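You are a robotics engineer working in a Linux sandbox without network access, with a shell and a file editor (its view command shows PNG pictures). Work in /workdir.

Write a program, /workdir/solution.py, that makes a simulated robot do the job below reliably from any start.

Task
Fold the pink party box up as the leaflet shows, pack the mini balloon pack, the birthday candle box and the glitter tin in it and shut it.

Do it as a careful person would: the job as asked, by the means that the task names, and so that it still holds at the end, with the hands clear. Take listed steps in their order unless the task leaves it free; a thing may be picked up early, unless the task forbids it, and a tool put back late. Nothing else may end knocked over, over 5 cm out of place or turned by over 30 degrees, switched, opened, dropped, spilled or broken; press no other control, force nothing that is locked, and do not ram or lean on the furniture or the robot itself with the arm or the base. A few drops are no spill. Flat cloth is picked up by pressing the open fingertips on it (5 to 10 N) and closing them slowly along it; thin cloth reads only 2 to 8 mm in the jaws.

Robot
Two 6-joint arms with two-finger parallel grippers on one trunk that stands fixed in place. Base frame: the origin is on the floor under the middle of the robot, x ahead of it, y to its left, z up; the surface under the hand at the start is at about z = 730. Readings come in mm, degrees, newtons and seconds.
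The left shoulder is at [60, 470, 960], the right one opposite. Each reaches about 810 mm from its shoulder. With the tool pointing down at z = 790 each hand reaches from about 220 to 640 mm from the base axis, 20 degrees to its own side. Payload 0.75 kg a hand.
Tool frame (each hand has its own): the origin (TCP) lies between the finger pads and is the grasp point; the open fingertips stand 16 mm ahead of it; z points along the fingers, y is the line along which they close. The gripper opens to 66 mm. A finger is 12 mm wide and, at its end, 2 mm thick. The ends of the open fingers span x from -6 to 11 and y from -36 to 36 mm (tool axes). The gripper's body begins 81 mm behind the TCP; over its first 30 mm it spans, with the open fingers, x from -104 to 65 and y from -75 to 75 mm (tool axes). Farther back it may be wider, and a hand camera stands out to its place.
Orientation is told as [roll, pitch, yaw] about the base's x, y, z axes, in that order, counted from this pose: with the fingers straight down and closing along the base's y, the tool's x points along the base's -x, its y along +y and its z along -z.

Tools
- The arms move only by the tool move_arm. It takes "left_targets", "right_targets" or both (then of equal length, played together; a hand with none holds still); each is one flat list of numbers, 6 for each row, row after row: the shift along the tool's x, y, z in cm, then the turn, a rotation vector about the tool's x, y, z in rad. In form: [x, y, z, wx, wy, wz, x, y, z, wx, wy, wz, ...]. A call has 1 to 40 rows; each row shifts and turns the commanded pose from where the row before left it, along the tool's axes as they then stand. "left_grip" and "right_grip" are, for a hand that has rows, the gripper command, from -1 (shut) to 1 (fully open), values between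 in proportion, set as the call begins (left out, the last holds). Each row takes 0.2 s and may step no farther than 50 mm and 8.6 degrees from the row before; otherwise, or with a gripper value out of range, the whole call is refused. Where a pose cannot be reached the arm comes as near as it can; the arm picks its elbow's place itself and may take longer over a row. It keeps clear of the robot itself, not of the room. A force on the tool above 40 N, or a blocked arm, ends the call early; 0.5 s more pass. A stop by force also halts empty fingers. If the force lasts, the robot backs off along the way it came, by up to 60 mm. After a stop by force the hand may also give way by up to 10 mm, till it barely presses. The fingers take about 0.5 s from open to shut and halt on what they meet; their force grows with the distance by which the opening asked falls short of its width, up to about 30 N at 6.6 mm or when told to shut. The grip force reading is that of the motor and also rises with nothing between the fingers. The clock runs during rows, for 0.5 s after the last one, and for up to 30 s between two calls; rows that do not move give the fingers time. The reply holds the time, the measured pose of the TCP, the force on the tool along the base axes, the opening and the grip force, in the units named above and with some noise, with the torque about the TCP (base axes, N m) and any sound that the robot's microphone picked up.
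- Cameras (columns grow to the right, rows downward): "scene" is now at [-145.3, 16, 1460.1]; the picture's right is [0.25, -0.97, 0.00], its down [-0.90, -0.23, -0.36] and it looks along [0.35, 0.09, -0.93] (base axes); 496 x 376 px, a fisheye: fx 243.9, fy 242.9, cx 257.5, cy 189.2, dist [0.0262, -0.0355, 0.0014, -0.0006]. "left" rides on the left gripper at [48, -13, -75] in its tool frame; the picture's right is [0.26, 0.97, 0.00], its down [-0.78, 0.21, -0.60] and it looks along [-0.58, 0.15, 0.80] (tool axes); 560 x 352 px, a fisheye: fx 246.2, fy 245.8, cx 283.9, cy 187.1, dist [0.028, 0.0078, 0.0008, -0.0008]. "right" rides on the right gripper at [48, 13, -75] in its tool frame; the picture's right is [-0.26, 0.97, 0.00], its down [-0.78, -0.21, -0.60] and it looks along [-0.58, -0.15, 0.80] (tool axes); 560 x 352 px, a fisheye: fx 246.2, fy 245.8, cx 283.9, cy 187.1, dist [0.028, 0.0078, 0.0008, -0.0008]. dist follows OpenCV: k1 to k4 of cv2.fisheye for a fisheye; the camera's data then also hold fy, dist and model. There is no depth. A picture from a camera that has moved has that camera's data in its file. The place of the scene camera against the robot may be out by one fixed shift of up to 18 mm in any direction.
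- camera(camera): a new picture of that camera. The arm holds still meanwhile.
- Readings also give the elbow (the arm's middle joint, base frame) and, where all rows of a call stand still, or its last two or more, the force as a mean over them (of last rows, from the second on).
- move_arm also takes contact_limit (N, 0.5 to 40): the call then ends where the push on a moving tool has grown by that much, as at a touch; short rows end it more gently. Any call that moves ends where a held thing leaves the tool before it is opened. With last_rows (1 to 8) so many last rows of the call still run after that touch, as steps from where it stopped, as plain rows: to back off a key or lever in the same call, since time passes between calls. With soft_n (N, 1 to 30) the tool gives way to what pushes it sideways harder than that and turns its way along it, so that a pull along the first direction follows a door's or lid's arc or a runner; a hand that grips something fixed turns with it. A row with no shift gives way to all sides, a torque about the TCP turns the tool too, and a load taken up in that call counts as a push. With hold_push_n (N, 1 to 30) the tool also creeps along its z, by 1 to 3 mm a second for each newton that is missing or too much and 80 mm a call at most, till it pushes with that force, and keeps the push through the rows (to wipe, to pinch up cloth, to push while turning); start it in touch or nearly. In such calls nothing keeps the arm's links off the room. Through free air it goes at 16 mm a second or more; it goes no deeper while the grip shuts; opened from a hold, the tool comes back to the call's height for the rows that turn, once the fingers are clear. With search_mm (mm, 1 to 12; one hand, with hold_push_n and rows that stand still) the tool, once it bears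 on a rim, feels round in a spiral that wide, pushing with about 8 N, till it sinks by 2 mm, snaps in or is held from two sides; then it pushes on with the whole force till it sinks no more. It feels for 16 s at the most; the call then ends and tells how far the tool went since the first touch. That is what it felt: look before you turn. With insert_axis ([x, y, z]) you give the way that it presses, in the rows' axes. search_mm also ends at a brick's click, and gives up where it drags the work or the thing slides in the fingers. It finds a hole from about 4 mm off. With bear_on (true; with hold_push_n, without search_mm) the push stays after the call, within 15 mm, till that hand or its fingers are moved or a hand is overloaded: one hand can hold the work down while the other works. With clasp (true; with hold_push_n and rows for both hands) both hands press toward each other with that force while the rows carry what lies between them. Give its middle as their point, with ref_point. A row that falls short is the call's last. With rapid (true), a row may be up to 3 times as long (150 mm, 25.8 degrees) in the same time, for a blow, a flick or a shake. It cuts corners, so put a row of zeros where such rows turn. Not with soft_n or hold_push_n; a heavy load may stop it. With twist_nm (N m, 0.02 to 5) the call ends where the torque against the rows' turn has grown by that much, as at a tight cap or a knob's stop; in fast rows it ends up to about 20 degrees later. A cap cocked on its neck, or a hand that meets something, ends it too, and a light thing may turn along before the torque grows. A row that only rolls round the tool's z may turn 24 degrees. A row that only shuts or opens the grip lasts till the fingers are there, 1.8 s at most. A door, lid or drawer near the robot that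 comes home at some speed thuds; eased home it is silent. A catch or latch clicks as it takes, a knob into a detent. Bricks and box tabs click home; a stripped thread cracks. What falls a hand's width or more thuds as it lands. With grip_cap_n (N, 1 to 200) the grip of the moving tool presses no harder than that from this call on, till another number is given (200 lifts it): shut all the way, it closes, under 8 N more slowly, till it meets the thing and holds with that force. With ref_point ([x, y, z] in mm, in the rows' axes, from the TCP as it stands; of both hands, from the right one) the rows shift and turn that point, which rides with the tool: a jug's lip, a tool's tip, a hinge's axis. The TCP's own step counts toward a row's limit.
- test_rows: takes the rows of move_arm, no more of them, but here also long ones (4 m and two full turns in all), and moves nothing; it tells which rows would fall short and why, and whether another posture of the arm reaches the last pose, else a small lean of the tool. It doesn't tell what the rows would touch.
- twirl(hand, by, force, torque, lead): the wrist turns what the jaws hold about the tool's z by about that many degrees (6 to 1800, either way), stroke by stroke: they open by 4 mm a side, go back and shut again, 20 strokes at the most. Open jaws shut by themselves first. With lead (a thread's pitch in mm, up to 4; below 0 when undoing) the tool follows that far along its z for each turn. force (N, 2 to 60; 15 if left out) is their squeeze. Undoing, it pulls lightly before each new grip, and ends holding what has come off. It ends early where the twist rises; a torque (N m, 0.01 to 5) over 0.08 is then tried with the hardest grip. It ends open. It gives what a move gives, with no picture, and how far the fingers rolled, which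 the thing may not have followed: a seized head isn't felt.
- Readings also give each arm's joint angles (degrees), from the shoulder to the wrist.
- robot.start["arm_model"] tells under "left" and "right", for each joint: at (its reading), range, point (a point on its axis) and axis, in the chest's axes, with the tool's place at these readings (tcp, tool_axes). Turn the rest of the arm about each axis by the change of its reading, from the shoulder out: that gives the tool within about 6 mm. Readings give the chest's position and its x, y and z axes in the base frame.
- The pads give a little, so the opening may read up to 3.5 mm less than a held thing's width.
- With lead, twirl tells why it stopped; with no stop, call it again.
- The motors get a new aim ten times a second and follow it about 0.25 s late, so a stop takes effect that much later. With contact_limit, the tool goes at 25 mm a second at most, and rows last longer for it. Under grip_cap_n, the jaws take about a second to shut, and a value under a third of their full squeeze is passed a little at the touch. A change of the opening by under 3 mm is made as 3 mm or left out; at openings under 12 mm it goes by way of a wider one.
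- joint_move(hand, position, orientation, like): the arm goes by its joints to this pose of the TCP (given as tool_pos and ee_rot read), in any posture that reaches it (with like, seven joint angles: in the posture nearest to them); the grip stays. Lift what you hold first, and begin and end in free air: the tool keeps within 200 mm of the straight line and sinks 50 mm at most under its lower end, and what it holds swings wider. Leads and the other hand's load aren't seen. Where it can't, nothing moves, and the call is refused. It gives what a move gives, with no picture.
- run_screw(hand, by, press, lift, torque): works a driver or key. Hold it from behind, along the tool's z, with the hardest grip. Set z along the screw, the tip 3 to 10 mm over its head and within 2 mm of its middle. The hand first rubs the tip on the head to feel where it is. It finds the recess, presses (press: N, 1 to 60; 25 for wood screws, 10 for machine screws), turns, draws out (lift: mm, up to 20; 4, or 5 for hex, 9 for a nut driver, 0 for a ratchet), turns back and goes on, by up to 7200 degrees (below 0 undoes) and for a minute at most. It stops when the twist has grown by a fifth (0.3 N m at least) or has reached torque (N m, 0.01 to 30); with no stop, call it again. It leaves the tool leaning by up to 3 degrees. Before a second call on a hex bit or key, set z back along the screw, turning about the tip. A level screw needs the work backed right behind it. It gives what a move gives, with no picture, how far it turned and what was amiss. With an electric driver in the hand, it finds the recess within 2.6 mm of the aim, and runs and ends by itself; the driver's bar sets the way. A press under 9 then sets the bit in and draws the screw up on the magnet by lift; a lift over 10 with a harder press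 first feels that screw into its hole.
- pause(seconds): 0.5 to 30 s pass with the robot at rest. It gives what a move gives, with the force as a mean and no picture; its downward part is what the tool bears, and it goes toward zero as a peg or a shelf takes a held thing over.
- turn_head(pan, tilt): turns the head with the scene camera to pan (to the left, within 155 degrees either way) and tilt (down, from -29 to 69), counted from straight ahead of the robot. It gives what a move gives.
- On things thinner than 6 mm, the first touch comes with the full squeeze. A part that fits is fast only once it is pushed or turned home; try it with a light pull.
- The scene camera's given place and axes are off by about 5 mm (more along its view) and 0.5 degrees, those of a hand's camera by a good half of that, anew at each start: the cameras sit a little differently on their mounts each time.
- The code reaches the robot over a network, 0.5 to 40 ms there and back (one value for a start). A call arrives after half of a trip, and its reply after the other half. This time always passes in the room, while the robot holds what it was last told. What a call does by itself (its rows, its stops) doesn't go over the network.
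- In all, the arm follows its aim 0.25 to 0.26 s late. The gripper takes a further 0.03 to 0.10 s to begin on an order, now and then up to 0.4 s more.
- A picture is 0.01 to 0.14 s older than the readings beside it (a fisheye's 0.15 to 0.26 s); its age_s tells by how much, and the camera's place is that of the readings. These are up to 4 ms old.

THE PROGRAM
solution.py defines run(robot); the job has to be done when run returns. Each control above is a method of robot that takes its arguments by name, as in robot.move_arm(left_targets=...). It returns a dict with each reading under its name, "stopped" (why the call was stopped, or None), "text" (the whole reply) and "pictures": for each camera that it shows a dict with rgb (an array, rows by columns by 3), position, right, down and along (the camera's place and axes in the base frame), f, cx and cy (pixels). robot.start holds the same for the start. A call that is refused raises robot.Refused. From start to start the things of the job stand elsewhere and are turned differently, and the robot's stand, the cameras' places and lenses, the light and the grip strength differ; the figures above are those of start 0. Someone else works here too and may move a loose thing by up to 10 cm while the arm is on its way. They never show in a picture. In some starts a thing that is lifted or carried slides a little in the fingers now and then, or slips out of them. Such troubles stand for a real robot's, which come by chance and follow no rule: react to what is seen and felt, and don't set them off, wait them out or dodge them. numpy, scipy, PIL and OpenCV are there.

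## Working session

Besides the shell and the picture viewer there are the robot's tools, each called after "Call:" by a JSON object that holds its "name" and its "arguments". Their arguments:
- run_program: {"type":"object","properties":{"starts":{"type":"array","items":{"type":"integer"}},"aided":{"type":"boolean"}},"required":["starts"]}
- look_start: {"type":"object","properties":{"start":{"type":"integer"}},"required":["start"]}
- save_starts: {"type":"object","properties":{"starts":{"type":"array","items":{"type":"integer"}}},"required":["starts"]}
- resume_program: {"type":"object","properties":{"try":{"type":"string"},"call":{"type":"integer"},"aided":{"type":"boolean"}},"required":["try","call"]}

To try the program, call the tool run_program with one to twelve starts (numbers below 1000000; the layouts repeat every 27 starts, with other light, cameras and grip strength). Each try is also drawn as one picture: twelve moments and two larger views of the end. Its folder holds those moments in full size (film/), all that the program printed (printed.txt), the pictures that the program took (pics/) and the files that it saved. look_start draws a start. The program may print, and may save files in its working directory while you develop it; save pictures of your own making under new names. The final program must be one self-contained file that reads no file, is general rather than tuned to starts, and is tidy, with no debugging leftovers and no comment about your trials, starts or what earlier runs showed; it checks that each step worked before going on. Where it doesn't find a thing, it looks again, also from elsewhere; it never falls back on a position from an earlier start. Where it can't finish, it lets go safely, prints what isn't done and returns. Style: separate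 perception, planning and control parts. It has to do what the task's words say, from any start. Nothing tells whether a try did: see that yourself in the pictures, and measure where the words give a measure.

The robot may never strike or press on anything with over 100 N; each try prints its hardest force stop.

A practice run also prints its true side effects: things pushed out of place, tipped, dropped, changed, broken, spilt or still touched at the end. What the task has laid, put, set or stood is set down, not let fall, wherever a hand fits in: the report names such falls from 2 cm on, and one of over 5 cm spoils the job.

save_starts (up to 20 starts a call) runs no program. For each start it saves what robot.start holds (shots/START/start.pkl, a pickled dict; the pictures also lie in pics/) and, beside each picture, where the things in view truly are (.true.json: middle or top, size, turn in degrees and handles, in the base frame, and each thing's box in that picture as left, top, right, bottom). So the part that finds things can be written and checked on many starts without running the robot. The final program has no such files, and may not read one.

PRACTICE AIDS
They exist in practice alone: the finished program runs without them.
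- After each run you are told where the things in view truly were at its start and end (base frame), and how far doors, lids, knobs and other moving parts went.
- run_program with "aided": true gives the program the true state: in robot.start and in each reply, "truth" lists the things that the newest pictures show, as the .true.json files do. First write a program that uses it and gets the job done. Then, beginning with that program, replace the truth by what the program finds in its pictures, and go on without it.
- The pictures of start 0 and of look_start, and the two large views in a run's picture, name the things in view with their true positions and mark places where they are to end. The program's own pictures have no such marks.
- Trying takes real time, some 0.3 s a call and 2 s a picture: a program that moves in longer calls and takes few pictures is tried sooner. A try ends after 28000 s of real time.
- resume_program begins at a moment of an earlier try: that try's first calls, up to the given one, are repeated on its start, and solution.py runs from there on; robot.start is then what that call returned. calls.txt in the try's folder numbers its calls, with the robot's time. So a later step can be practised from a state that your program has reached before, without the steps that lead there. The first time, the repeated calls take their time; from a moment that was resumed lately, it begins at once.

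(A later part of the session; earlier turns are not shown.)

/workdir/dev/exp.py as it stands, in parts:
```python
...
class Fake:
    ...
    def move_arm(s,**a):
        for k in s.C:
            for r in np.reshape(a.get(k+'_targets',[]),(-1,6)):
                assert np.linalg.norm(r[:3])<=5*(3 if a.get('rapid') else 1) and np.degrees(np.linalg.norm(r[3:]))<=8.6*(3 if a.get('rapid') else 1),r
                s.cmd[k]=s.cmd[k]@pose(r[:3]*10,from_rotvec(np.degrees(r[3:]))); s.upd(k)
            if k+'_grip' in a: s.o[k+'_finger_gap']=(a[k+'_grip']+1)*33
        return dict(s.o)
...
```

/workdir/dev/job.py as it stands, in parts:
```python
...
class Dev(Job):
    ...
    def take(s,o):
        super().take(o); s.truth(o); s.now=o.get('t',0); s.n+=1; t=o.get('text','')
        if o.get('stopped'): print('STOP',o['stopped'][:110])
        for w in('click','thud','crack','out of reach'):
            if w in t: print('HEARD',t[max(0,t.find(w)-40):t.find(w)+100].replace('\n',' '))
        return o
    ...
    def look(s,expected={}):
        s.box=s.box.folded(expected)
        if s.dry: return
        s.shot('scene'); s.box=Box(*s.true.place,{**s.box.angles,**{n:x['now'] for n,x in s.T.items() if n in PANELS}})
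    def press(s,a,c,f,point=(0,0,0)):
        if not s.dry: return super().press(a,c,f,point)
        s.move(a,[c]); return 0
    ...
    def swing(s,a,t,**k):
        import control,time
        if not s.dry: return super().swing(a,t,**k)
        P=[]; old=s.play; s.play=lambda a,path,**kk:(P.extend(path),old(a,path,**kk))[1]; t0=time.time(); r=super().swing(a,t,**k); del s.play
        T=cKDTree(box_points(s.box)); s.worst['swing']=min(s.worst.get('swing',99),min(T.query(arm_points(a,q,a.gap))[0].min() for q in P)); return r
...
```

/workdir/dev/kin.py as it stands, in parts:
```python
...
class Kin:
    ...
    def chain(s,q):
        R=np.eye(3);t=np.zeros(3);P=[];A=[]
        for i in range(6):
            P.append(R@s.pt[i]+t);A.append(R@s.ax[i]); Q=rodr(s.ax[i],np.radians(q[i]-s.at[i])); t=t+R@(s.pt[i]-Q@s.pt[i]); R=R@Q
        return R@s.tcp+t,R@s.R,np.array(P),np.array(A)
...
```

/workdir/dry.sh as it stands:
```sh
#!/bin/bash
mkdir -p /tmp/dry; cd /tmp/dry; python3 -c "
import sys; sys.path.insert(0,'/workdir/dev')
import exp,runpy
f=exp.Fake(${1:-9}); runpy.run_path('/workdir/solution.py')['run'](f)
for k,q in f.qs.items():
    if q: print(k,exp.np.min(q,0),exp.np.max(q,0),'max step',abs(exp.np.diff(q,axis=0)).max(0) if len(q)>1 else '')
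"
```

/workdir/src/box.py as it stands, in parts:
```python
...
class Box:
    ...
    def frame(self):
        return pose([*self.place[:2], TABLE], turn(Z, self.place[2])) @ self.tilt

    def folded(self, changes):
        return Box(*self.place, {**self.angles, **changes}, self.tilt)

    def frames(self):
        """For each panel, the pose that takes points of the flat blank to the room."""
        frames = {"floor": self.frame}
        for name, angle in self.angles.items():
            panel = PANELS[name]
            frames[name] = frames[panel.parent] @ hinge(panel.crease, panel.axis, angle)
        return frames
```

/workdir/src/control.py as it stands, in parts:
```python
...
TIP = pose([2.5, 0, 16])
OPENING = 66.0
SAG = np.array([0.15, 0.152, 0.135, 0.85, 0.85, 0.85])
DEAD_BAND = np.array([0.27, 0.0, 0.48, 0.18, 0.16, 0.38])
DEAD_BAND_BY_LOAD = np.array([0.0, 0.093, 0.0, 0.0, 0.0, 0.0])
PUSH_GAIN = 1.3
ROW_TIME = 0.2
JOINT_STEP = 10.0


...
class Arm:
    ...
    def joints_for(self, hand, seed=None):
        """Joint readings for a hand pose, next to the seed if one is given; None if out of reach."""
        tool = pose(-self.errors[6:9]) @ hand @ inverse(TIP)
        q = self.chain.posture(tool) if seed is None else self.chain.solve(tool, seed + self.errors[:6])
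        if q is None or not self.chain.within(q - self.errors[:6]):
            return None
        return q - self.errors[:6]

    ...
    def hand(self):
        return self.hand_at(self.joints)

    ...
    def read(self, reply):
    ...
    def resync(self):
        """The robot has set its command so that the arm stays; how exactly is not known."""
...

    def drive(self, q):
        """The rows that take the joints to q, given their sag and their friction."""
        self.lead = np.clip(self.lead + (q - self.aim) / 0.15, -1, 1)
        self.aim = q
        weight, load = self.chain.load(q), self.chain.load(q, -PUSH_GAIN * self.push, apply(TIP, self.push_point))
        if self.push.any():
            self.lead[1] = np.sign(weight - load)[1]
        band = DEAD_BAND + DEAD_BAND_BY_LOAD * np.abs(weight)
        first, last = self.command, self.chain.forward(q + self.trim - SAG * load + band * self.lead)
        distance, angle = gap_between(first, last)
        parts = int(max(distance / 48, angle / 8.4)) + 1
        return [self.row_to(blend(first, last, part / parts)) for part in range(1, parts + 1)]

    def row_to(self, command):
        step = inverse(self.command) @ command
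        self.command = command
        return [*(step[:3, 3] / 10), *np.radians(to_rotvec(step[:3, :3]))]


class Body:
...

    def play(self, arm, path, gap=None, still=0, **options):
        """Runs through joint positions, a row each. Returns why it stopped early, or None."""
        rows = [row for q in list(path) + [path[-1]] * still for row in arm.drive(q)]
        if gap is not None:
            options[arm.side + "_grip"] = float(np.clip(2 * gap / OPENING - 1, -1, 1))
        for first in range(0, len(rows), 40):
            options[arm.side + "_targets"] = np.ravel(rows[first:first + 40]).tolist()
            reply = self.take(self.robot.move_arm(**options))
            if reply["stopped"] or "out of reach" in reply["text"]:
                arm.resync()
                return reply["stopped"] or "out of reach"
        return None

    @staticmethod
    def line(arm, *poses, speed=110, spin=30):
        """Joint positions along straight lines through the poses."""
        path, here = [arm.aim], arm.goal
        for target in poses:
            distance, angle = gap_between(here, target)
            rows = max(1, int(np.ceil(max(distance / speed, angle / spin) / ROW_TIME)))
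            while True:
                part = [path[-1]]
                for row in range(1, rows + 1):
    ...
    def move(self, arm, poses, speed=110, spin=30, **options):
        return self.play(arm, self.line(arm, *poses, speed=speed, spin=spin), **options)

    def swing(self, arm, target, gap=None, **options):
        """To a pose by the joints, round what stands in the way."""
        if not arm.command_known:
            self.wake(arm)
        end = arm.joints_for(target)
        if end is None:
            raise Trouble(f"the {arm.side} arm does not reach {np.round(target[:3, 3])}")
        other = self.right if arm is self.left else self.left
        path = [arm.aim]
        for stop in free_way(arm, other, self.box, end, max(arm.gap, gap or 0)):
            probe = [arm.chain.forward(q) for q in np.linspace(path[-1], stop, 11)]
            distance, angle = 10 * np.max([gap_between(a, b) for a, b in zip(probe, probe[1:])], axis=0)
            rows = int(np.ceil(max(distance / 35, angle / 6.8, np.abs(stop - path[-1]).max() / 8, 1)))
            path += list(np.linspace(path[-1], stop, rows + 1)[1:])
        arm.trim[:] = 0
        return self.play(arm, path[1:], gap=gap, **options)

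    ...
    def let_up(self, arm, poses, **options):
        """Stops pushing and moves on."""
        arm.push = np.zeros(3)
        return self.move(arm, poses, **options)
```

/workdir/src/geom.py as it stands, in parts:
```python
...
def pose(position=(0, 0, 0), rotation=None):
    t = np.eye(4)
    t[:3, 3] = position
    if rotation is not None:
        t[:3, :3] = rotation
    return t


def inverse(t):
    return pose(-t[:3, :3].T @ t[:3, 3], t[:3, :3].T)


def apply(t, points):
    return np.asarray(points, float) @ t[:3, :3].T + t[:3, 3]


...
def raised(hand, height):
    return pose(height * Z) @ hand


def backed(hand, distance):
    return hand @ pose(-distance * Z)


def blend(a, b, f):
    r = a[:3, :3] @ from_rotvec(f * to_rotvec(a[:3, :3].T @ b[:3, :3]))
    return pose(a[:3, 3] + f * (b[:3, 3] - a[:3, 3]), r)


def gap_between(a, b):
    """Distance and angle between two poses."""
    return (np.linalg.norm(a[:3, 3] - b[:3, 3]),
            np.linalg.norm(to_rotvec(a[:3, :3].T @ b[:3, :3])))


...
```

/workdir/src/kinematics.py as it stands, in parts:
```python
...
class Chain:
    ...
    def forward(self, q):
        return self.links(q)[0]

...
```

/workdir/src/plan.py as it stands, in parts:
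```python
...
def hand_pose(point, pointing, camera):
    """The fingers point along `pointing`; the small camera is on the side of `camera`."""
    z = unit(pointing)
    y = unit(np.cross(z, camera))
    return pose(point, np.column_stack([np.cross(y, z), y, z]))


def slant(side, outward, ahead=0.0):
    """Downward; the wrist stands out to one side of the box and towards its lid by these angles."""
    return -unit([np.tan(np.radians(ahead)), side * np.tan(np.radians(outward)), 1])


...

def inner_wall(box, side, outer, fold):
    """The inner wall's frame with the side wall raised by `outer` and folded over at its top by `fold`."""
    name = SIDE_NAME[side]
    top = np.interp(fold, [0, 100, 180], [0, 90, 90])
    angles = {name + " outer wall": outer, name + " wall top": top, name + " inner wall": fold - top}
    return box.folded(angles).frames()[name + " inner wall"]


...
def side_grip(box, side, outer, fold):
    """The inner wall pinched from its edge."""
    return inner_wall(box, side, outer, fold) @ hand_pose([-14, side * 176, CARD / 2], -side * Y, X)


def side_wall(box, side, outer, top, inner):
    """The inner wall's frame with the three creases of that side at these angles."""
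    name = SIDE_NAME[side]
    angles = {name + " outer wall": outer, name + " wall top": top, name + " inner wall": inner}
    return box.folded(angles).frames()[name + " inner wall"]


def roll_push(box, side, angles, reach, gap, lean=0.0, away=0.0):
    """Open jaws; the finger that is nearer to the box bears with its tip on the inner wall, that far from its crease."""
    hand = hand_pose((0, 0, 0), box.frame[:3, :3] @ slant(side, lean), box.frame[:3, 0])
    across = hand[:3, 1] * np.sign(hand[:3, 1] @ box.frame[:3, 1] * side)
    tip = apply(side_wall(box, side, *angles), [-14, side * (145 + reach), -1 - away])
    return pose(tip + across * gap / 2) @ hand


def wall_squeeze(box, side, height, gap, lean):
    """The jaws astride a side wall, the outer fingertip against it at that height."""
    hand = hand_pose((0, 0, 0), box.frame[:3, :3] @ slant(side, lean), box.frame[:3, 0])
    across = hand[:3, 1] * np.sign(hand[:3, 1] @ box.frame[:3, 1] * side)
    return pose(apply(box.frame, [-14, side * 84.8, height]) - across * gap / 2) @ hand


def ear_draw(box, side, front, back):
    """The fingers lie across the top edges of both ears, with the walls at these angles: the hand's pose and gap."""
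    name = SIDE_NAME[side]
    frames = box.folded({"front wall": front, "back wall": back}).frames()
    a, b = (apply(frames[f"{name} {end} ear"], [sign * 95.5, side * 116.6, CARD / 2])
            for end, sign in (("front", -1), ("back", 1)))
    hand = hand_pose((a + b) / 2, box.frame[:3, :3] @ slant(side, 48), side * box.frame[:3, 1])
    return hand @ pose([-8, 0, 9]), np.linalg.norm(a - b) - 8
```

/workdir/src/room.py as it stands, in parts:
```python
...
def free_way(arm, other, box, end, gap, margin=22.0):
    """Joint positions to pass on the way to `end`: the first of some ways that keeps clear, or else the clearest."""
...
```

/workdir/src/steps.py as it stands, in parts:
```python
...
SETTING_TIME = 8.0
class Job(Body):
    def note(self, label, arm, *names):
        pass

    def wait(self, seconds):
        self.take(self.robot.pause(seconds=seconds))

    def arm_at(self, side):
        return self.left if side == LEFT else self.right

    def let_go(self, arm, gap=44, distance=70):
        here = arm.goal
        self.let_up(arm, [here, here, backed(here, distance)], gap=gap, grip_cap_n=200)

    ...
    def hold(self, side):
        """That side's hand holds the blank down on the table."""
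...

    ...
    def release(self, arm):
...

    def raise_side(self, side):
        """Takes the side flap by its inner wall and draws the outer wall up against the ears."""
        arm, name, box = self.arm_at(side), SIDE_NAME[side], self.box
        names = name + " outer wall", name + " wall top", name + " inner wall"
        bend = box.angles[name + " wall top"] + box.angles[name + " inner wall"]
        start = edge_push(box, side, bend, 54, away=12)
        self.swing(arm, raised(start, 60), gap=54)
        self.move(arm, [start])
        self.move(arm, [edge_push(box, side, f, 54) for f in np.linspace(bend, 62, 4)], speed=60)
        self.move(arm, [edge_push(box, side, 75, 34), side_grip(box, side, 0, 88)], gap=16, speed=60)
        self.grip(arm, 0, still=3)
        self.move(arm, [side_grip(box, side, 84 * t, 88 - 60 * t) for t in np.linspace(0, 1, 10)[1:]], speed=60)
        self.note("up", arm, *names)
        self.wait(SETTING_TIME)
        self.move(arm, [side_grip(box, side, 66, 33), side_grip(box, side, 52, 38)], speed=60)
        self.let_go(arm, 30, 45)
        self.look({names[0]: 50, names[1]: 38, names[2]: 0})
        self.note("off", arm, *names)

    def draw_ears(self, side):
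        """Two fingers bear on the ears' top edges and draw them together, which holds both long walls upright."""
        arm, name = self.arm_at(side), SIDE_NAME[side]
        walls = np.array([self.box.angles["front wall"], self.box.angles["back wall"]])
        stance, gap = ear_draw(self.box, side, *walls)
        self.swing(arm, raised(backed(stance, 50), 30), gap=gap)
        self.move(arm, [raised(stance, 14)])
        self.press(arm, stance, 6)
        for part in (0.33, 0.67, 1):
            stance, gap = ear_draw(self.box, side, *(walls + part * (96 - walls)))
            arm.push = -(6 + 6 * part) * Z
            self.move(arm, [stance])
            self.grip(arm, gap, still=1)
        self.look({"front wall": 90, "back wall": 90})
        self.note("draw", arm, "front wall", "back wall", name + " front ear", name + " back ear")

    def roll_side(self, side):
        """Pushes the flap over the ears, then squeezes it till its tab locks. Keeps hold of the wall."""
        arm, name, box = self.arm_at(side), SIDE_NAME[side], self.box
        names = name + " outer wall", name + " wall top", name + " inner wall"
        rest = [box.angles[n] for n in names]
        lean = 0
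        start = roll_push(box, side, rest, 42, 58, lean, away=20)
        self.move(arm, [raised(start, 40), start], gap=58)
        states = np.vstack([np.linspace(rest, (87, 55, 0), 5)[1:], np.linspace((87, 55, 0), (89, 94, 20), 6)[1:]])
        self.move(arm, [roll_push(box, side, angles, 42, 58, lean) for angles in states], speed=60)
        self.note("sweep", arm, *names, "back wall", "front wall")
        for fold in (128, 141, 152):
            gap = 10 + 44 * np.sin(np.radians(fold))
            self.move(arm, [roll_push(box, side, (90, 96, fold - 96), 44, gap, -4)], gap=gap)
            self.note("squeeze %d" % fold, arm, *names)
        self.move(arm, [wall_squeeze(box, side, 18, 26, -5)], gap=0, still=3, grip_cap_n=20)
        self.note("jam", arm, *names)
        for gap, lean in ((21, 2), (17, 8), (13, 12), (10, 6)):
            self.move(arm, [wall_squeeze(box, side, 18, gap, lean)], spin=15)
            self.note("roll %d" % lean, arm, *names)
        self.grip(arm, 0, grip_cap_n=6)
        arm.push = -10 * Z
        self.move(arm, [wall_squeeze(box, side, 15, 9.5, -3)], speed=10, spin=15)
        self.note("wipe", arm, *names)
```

```bash
cd /workdir; python3 - <<'E'
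p='src/control.py'; s=open(p).read()
a=s.index('    def drive(self, q):'); b=s.index('    def row_to')
s=s[:a]+'''    def command_for(self, q):
        """The commanded pose that takes the joints on to q, given their sag and their friction."""
        self.lead = np.clip(self.lead + (q - self.aim) / 0.15, -1, 1)
        self.aim = q
        weight, load = self.chain.load(q), self.chain.load(q, -PUSH_GAIN * self.push, apply(TIP, self.push_point))
        if self.push.any():
            self.lead[1] = np.sign(weight - load)[1]
        band = DEAD_BAND + DEAD_BAND_BY_LOAD * np.abs(weight)
        return self.chain.forward(q + self.trim - SAG * load + band * self.lead)

'''+s[b:]
a=s.index('    def play(self'); b=s.index('    @staticmethod\n    def line')
s=s[:a]+'''    def other(self, arm):
        return self.right if arm is self.left else self.left

    def play(self, arm, path, gap=None, still=0, partner=None, **options):
        """Runs through joint positions while the other hand goes to `partner`. Returns why it stopped early, or None."""
        paths = {arm: list(path)}
        if partner is not None:
            other = self.other(arm)
            paths[other] = [other.joints_for(blend(other.goal, partner, (i + 1) / len(path)), other.aim)
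                            for i in range(len(path))]
        rows = {mover: [] for mover in paths}
        for i in range(len(path) + still):
            ends = {mover: (mover.command, mover.command_for(qs[min(i, len(qs) - 1)])) for mover, qs in paths.items()}
            parts = 1 + int(max((np.array(gap_between(*pair)) / ROW_LIMIT).max() for pair in ends.values()))
            for mover, pair in ends.items():
                rows[mover] += [mover.row_to(blend(*pair, (part + 1) / parts)) for part in range(parts)]
        if gap is not None:
            options[arm.side + "_grip"] = float(np.clip(2 * gap / OPENING - 1, -1, 1))
        for first in range(0, len(rows[arm]), 40):
            for mover in rows:
                options[mover.side + "_targets"] = np.ravel(rows[mover][first:first + 40]).tolist()
            reply = self.take(self.robot.move_arm(**options))
            if reply["stopped"] or "out of reach" in reply["text"]:
                for mover in rows:
                    mover.resync()
                return reply["stopped"] or "out of reach"
        return None

'''+s[b:]
s=s.replace('''        other = self.right if arm is self.left else self.left
        path = [arm.aim]
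        for stop in free_way(arm, other, self.box''','''        path = [arm.aim]
        for stop in free_way(arm, self.other(arm), self.box''')
s=s.replace("ROW_TIME = 0.2\n","ROW_TIME = 0.2\nROW_LIMIT = (48.0, 8.4)\n")
open(p,'w').write(s)

p='src/plan.py'; s=open(p).read()
a=s.index('def inner_wall'); b=s.index('def side_wall'); s=s[:a]+s[b:]
s=s.replace('''def roll_push''','''def side_grip(box, side, outer, top):
    """The inner wall pinched from its edge."""
    return side_wall(box, side, outer, top, 0) @ hand_pose([-14, side * 177, CARD / 2], -side * Y, X)


def roll_push''')
s=s.replace('''def ear_draw''','''def ridge_hold(box, side):
    """Both fingertips on top of a finished side wall."""
    return box.frame @ hand_pose([-10, side * 80, 60], slant(side, 18), side * Y)


def ear_draw''')
open(p,'w').write(s)

p='src/steps.py'; s=open(p).read()
a=s.index('    def raise_side'); b=s.index('    def draw_ears')
s=s[:a]+'''    def tow(self, arm, place):
        """Slides the box by the wall that the hand holds."""
        moved = Box(*place, self.box.angles)
        self.move(arm, [moved.frame @ inverse(self.box.frame) @ arm.goal], speed=70)
        self.box = moved

    def raise_side(self, side, slide=0.0):
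        """Takes the side flap by its inner wall and draws the outer wall up, while the other hand slides the box."""
        arm, name, box = self.arm_at(side), SIDE_NAME[side], self.box
        names = name + " outer wall", name + " wall top", name + " inner wall"
        first, last = ((0, 68), (82, 28)) if side == LEFT else ((0, 60), (76, 20))
        grip = side_grip(box, side, *first)
        edge = apply(box.frames()[names[2]], [-14, side * 197, CARD / 2])
        start = pose(edge - apply(grip, -20 * Z)) @ grip
        self.swing(arm, backed(start, 60), gap=40)
        self.move(arm, [start, grip], speed=70)
        self.grip(arm, 0, still=3)
        self.note("grip", arm, *names)
        shift = slide * box.frame[:3, 1]
        way = [pose(t * shift) @ side_grip(box, side, *(np.array(first) + t * np.subtract(last, first)))
               for t in np.linspace(0, 1, 10)[1:]]
        self.move(arm, way, speed=60, partner=pose(shift) @ self.other(arm).goal if slide else None)
        box = self.box = Box(*(box.place + shift), box.angles)
        self.note("up", arm, *names)
        self.wait(SETTING_TIME / 2)
        self.move(arm, [side_grip(box, side, 62, 32), side_grip(box, side, 48, 36)], speed=60)
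        self.let_go(arm, 30, 45)
        self.look({names[0]: 44, names[1]: 38})
        self.note("off", arm, *names)

    def hold_ridge(self, side):
        arm, stance = self.arm_at(side), ridge_hold(self.box, side)
        self.swing(arm, backed(stance, 50), gap=50)
        height = self.press(arm, stance, 16)
        self.note("ridge %.1f" % height, arm, SIDE_NAME[side] + " wall top", "front wall", "back wall")

'''+s[b:]
a=s.index('        lean = 0\n')
s=s[:a]+'''        start = roll_push(box, side, rest, 42, 58, away=20)
        self.move(arm, [raised(start, 40), start], gap=58)
        states = np.vstack([np.linspace(rest, (87, 55, 0), 5)[1:], np.linspace((87, 55, 0), (89, 94, 20), 6)[1:]])
        self.move(arm, [roll_push(box, side, angles, 42, 58) for angles in states], speed=60)
        self.note("sweep", arm, *names, "back wall", "front wall")
        for fold in (128, 141, 152):
            gap = 10 + 44 * np.sin(np.radians(fold))
            self.move(arm, [roll_push(box, side, (90, 96, fold - 96), 44, gap, -4)], gap=gap)
        self.move(arm, [wall_squeeze(box, side, 18, 26, -5)], gap=0, still=3, grip_cap_n=20)
        self.note("jam", arm, *names)
        self.move(arm, [wall_squeeze(box, side, 18, gap, lean) for gap, lean in ((21, 2), (14, 8))], spin=12, still=2)
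        self.note("roll", arm, *names)
        self.move(arm, [wall_squeeze(box, side, 18, 10, 3)], spin=15, still=2, grip_cap_n=6)
        arm.push = -10 * Z
        self.move(arm, [wall_squeeze(box, side, 13, 9.5, -3)], speed=10, spin=15)
        self.note("wipe", arm, *names)
        arm.push = np.zeros(3)
        self.move(arm, [wall_squeeze(box, side, arm.hand[2, 3] - TABLE, 9.5, 0)], grip_cap_n=200)
        self.box = box.folded(dict(zip(names, (90, 82, 98))))
'''
open(p,'w').write(s)
E
cat > solution.py <<'E'
import sys; sys.path.insert(0,'/workdir/dev')
from job import *
def run(robot):
    g=Dev(robot,(350,155,0),'057_start9',front_wall=88,back_wall=86,left_outer_wall=44,left_wall_top=40,left_front_ear=90,left_back_ear=90,right_front_ear=81,right_back_ear=85,right_wall_top=45); L,R=g.left,g.right
    if g.dry: g.hold(RIGHT); g.swing(L,side_grip(g.box,LEFT,52,38)@pose([0,0,-45]))
    g.roll_side(LEFT)
    g.let_up(R,[raised(R.hand,12),raised(backed(R.hand,60),40)],gap=30); g.look(); g.note('free',R,'front wall','back wall','right front ear','right back ear')
    g.tow(L,(340,185,0)); g.look(); g.raise_side(RIGHT,-45); g.tow(L,(335,108,0)); g.let_go(L,36,70); g.look(); g.hold_ridge(LEFT); g.look(); g.roll_side(RIGHT)
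    g.let_go(R,36,70); g.release(L); g.note('end',R,'front wall','back wall','right wall top','left wall top')
E
./dry.sh 9
```

```text
hold 0.0 r board 15 lim 18
sweep l lim 19
jam l 
roll l q5 29 lim 23
wipe l q5 29 lim 24
free r board 20 lim 19
grip r board 0 q5 28 lim 16Traceback (most recent call last):
  File "<string>", line 4, in <module>
    f=exp.Fake(9); runpy.run_path('/workdir/solution.py')['run'](f)
                   ~~~~~~~~~~~~~~~~~~~~~~~~~~~~~~~~~~~~~~~~~~~~~^^^
  File "/workdir/solution.py", line 8, in run
    g.tow(L,(340,185,0)); g.look(); g.raise_side(RIGHT,-45); g.tow(L,(335,108,0)); g.let_go(L,36,70); g.look(); g.hold_ridge(LEFT); g.look(); g.roll_side(RIGHT)
                                    ~~~~~~~~~~~~^^^^^^^^^^^
  File "/workdir/src/steps.py", line 188, in raise_side
    self.move(arm, way, speed=60, partner=pose(shift) @ self.other(arm).goal if slide else None)
    ~~~~~~~~~^^^^^^^^^^^^^^^^^^^^^^^^^^^^^^^^^^^^^^^^^^^^^^^^^^^^^^^^^^^^^^^^^^^^^^^^^^^^^^^^^^^
  File "/workdir/src/control.py", line 169, in move
    return self.play(arm, self.line(arm, *poses, speed=speed, spin=spin), **options)
                          ~~~~~~~~~^^^^^^^^^^^^^^^^^^^^^^^^^^^^^^^^^^^^^
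  File "/workdir/src/control.py", line 160, in line
    raise Trouble(f"the {arm.side} arm does not reach {np.round(target[:3, 3])}")
geom.Trouble: the right arm does not reach [326.  47. 823.]
```

```bash
cd /workdir; sed -i 's/g.raise_side(RIGHT,-45); g.tow(L,(335,108,0));/g.raise_side(RIGHT,-77);/; s/g.tow(L,(340,185,0))/g.tow(L,(335,185,0))/' solution.py; ./dry.sh 9 | tail -16
```

```text
sweep l lim 19
jam l 
roll l q5 29 lim 23
wipe l q5 29 lim 24
free r board 20 lim 19
grip r board 0 q5 28 lim 16
up r lim 16
off r lim 18
ridge 0.0 l q5 29 swing 14
sweep r board 26 arms 12 lim 11
jam r board 19 arms 27 lim 4
roll r board 24 lim 8
wipe r board 19 lim 9
end r board 0 lim 10
left [  26.5   -0.4   87.1   -5.1   27.3 -156.8] [ 48.3  30.2 130.6  28.6  80.6  37.9] max step [3.4 3.9 4.  5.1 5.8 7.2]
right [  51.3   13.8   33.4   -3.7   27.6 -159.7] [64.3 67.1 98.8 38.4 94.3 51. ] max step [1.2 4.9 8.6 9.4 7.8 9.3]
```

```bash
cd /workdir; sed -i 's/g.raise_side(RIGHT,-77)/g.raise_side(RIGHT,-80)/; s/g.tow(L,(335,185,0))/g.tow(L,(318,185,0))/; s/g.let_go(R,36,70)/g.let_go(R,28,70)/' solution.py; ./dry.sh 9 | tail -12
```

```text
free r board 20 lim 19
grip r plat 23 board 0 q5 26 lim 16
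up r lim 19
off r lim 21
ridge 0.0 l plat 25 q5 27 swing 14
sweep r board 23 arms 12 lim 14
jam r board 17 arms 27 lim 8
roll r board 22 lim 11
wipe r plat 28 board 16 lim 12
end r plat 20 board 0 q5 29 lim 12
left [  26.5   -0.4   87.1   -5.1   26.5 -156.8] [ 50.6  29.2 130.6  29.   80.6  37.9] max step [3.4 3.9 4.  5.1 5.8 7.2]
right [  51.3   13.8   41.6   -3.6   25.7 -159.5] [ 65.6  63.  101.5  39.4  94.3  51. ] max step [1.2 4.4 7.5 9.9 7.3 9.9]
```

Call:
{"name": "resume_program", "arguments": {"try": "057_start9", "call": 143, "aided": true}}

```text
start 9: the program ran to its end; ended at 342 s after 64 calls; force stops 3, the hardest at 41 N; side effects: partybox is still touched; picture: runs/061_start9/film.png
truly, at the start (base frame, mm): pink party box middle [358.0, 220.0, 731.0], turned -92.0 degrees; mini balloon pack middle [347.0, -141.0, 747.0], turned 90.0 degrees; pink party box inside top [362.0, 220.0, 733.0], turned -92.0 degrees; birthday candle box middle [517.0, -151.0, 747.0], turned 83.0 degrees; glitter tin middle [432.0, -146.0, 747.0], turned 86.0 degrees; pink party box back wall middle [437.0, 218.0, 731.0], turned to -0.0 degrees (shut 90.0, open 0.0); pink party box right back ear middle [433.0, 116.0, 731.0], turned to 0.0 degrees (shut 90.0, open 0.0); pink party box front wall middle [280.0, 222.0, 731.0], turned to 0.0 degrees (shut 90.0, open 0.0); pink party box right outer wall middle [355.0, 109.0, 731.0], turned to -0.0 degrees (shut 90.0, open 0.0); pink party box left back ear middle [439.0, 320.0, 731.0], turned to 0.0 degrees (shut 90.0, open 0.0); pink party box left outer wall middle [362.0, 331.0, 731.0], turned to -0.0 degrees (shut 90.0, open 0.0); pink party box lid middle [515.0, 215.0, 731.0],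 turned to -0.0 degrees (shut 90.0, open 0.0); pink party box right wall top middle [354.0, 78.0, 731.0], turned to -0.0 degrees (shut 90.0, open 0.0); pink party box right front ear middle [278.0, 120.0, 731.0], turned to -0.0 degrees (shut 90.0, open 0.0); pink party box left wall top middle [362.0, 362.0, 731.0], turned to -0.0 degrees (shut 90.0, open 0.0); pink party box right lid wing middle [513.0, 124.0, 731.0], turned to 0.0 degrees (shut 90.0, open 0.0)
truly, at the end (base frame, mm): pink party box middle [189.0, 141.0, 783.0], turned -84.0 degrees; mini balloon pack middle [347.0, -141.0, 747.0], turned 90.0 degrees; birthday candle box middle [517.0, -151.0, 747.0], turned 83.0 degrees; glitter tin middle [432.0, -146.0, 747.0], turned 86.0 degrees; pink party box right inner wall middle [265.0, 11.0, 788.0], turned to -0.1 degrees (shut 90.0, open 0.0); pink party box right wall top middle [235.0, 14.0, 786.0], turned to 45.9 degrees (shut 90.0, open 0.0); pink party box right front ear middle [224.0, 61.0, 818.0], turned to 81.4 degrees (shut 90.0, open 0.0); pink party box right outer wall middle [215.0, 36.0, 784.0], turned to 31.6 degrees (shut 90.0, open 0.0); pink party box right back ear middle [228.0, 63.0, 754.0], turned to 85.4 degrees (shut 90.0, open 0.0); pink party box right lid wing middle [308.0, 62.0, 732.0], turned to 1.4 degrees (shut 90.0, open 0.0); pink party box front wall middle [211.0, 143.0, 840.0], turned to 83.5 degrees (shut 90.0, open 0.0); pink party box back wall middle [220.0, 144.0, 732.0], turned to 85.0 degrees (shut 90.0, open 0.0); pink party box lid middle [297.0, 153.0, 732.0], turned to 0.7 degrees (shut 90.0, open 0.0); pink party box left inner wall middle [240.0, 240.0, 788.0], turned to 56.7 degrees (shut 90.0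, open 0.0); pink party box left front ear middle [205.0, 226.0, 818.0], turned to 83.4 degrees (shut 90.0, open 0.0); pink party box left wall top middle [222.0, 262.0, 787.0], turned to 44.4 degrees (shut 90.0, open 0.0)
truly, parts that move: pink party box back wall turns from 90 (shut) to 0 (open) degrees: -0 at the start, -0 to 88.3 on the way, 85 at the end; pink party box right back ear turns from 90 (shut) to 0 (open) degrees: 0 at the start, 0 to 87.7 on the way, 85.4 at the end; pink party box front wall turns from 90 (shut) to 0 (open) degrees: 0 at the start, 0 to 92.8 on the way, 83.5 at the end; pink party box right outer wall turns from 90 (shut) to 0 (open) degrees: -0 at the start, -0 to 64.4 on the way, 31.6 at the end; pink party box left back ear turns from 90 (shut) to 0 (open) degrees: 0 at the start, 0 to 90 on the way, 83 at the end; pink party box left outer wall turns from 90 (shut) to 0 (open) degrees: -0 at the start, -0 to 90.7 on the way, 52 at the end; pink party box lid turns from 90 (shut) to 0 (open) degrees: -0 at the start, -0.7 to 0.7 on the way, 0.7 at the end; pink party box right wall top turns from 90 (shut) to 0 (open) degrees: -0 at the start, -0 to 62.8 on the way, 45.9 at the end
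282s sweep [-16 65 45] e [-1 -2 3] g57.9 F [1 -3 4] low=85 lwt=92 liw=20 bw=88? fw=92 [350 155 1] t0
286s jam [-14 73 21] e [-0 1 4] g24.0 F [-5 6 9] low=90 lwt=98 liw=60 [350 155 1] t0
288s roll [-14 80 21] e [-0 2 2] g9.9 F [3 -2 2] low=90 lwt=70 liw=110 [350 155 1] t0
291s wipe [-15 81 12] e [-1 0 -1] g9.6 F [-3 5 8] low=90 lwt=70 liw=110 [350 155 1] t0
293s free [-3 -115 123] e [-0 -0 -0] g30.3 F [7 9 -6] fw=82 bw=81 rfe=81 rbe=86 [349 155 1] t0
302s grip [-13 -158 35] e [-1 0 0] g1.8 F [-3 -6 3] row=1 rwt=55 riw=3 [317 184 0] t0
304s up [-14 -104 91] e [4 -7 -3] g1.8 F [-7 -19 1] row=62 rwt=37 riw=-3 [322 108 1] t1
312s off [-16 -129 124] e [-1 0 -1] g30.0 F [-1 -1 -6] row=33? rwt=42 riw=0 [319 103 0] t0
STOP stopped in row 4 (left hand): the force on the tool passed its limit at 41 N (the readings are from after the 
321s ridge 44.2 [39 113 103] e [8 10 -2] g49.8 F [7 6 19] lwt=48 fw=80 bw=81? [277 93 0] t85
STOP stopped in row 16 (right hand): the force on the tool passed its limit at 40 N (the readings are from after th
326s sweep [25 -129 75] e [0 0 0] g57.6 F [5 13 -3] row=26 rwt=38 riw=0 bw=81? fw=90 [261 126 -2] t91
STOP stopped in row 3 (right hand): the force on the tool passed its limit at 40 N (the readings are from after the
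332s jam [31 -127 22] e [1 4 5] g2.4 F [-2 -11 8] row=31 rwt=63 riw=2 [254 156 -9] t91
334s roll [35 -124 21] e [-0 2 2] g2.1 F [4 12 -3] row=32 rwt=54 riw=2 [228 141 -0] t91
337s wipe [31 -133 16] e [3 3 3] g2.7 F [-5 -12 14] row=32 rwt=51 riw=2 [228 147 3] t94
342s end [48 -132 85] e [-1 1 -2] g27.9 F [-0 -1 -5] fw=84 bw=85 rwt=46 lwt=44 [207 143 3] t85
```

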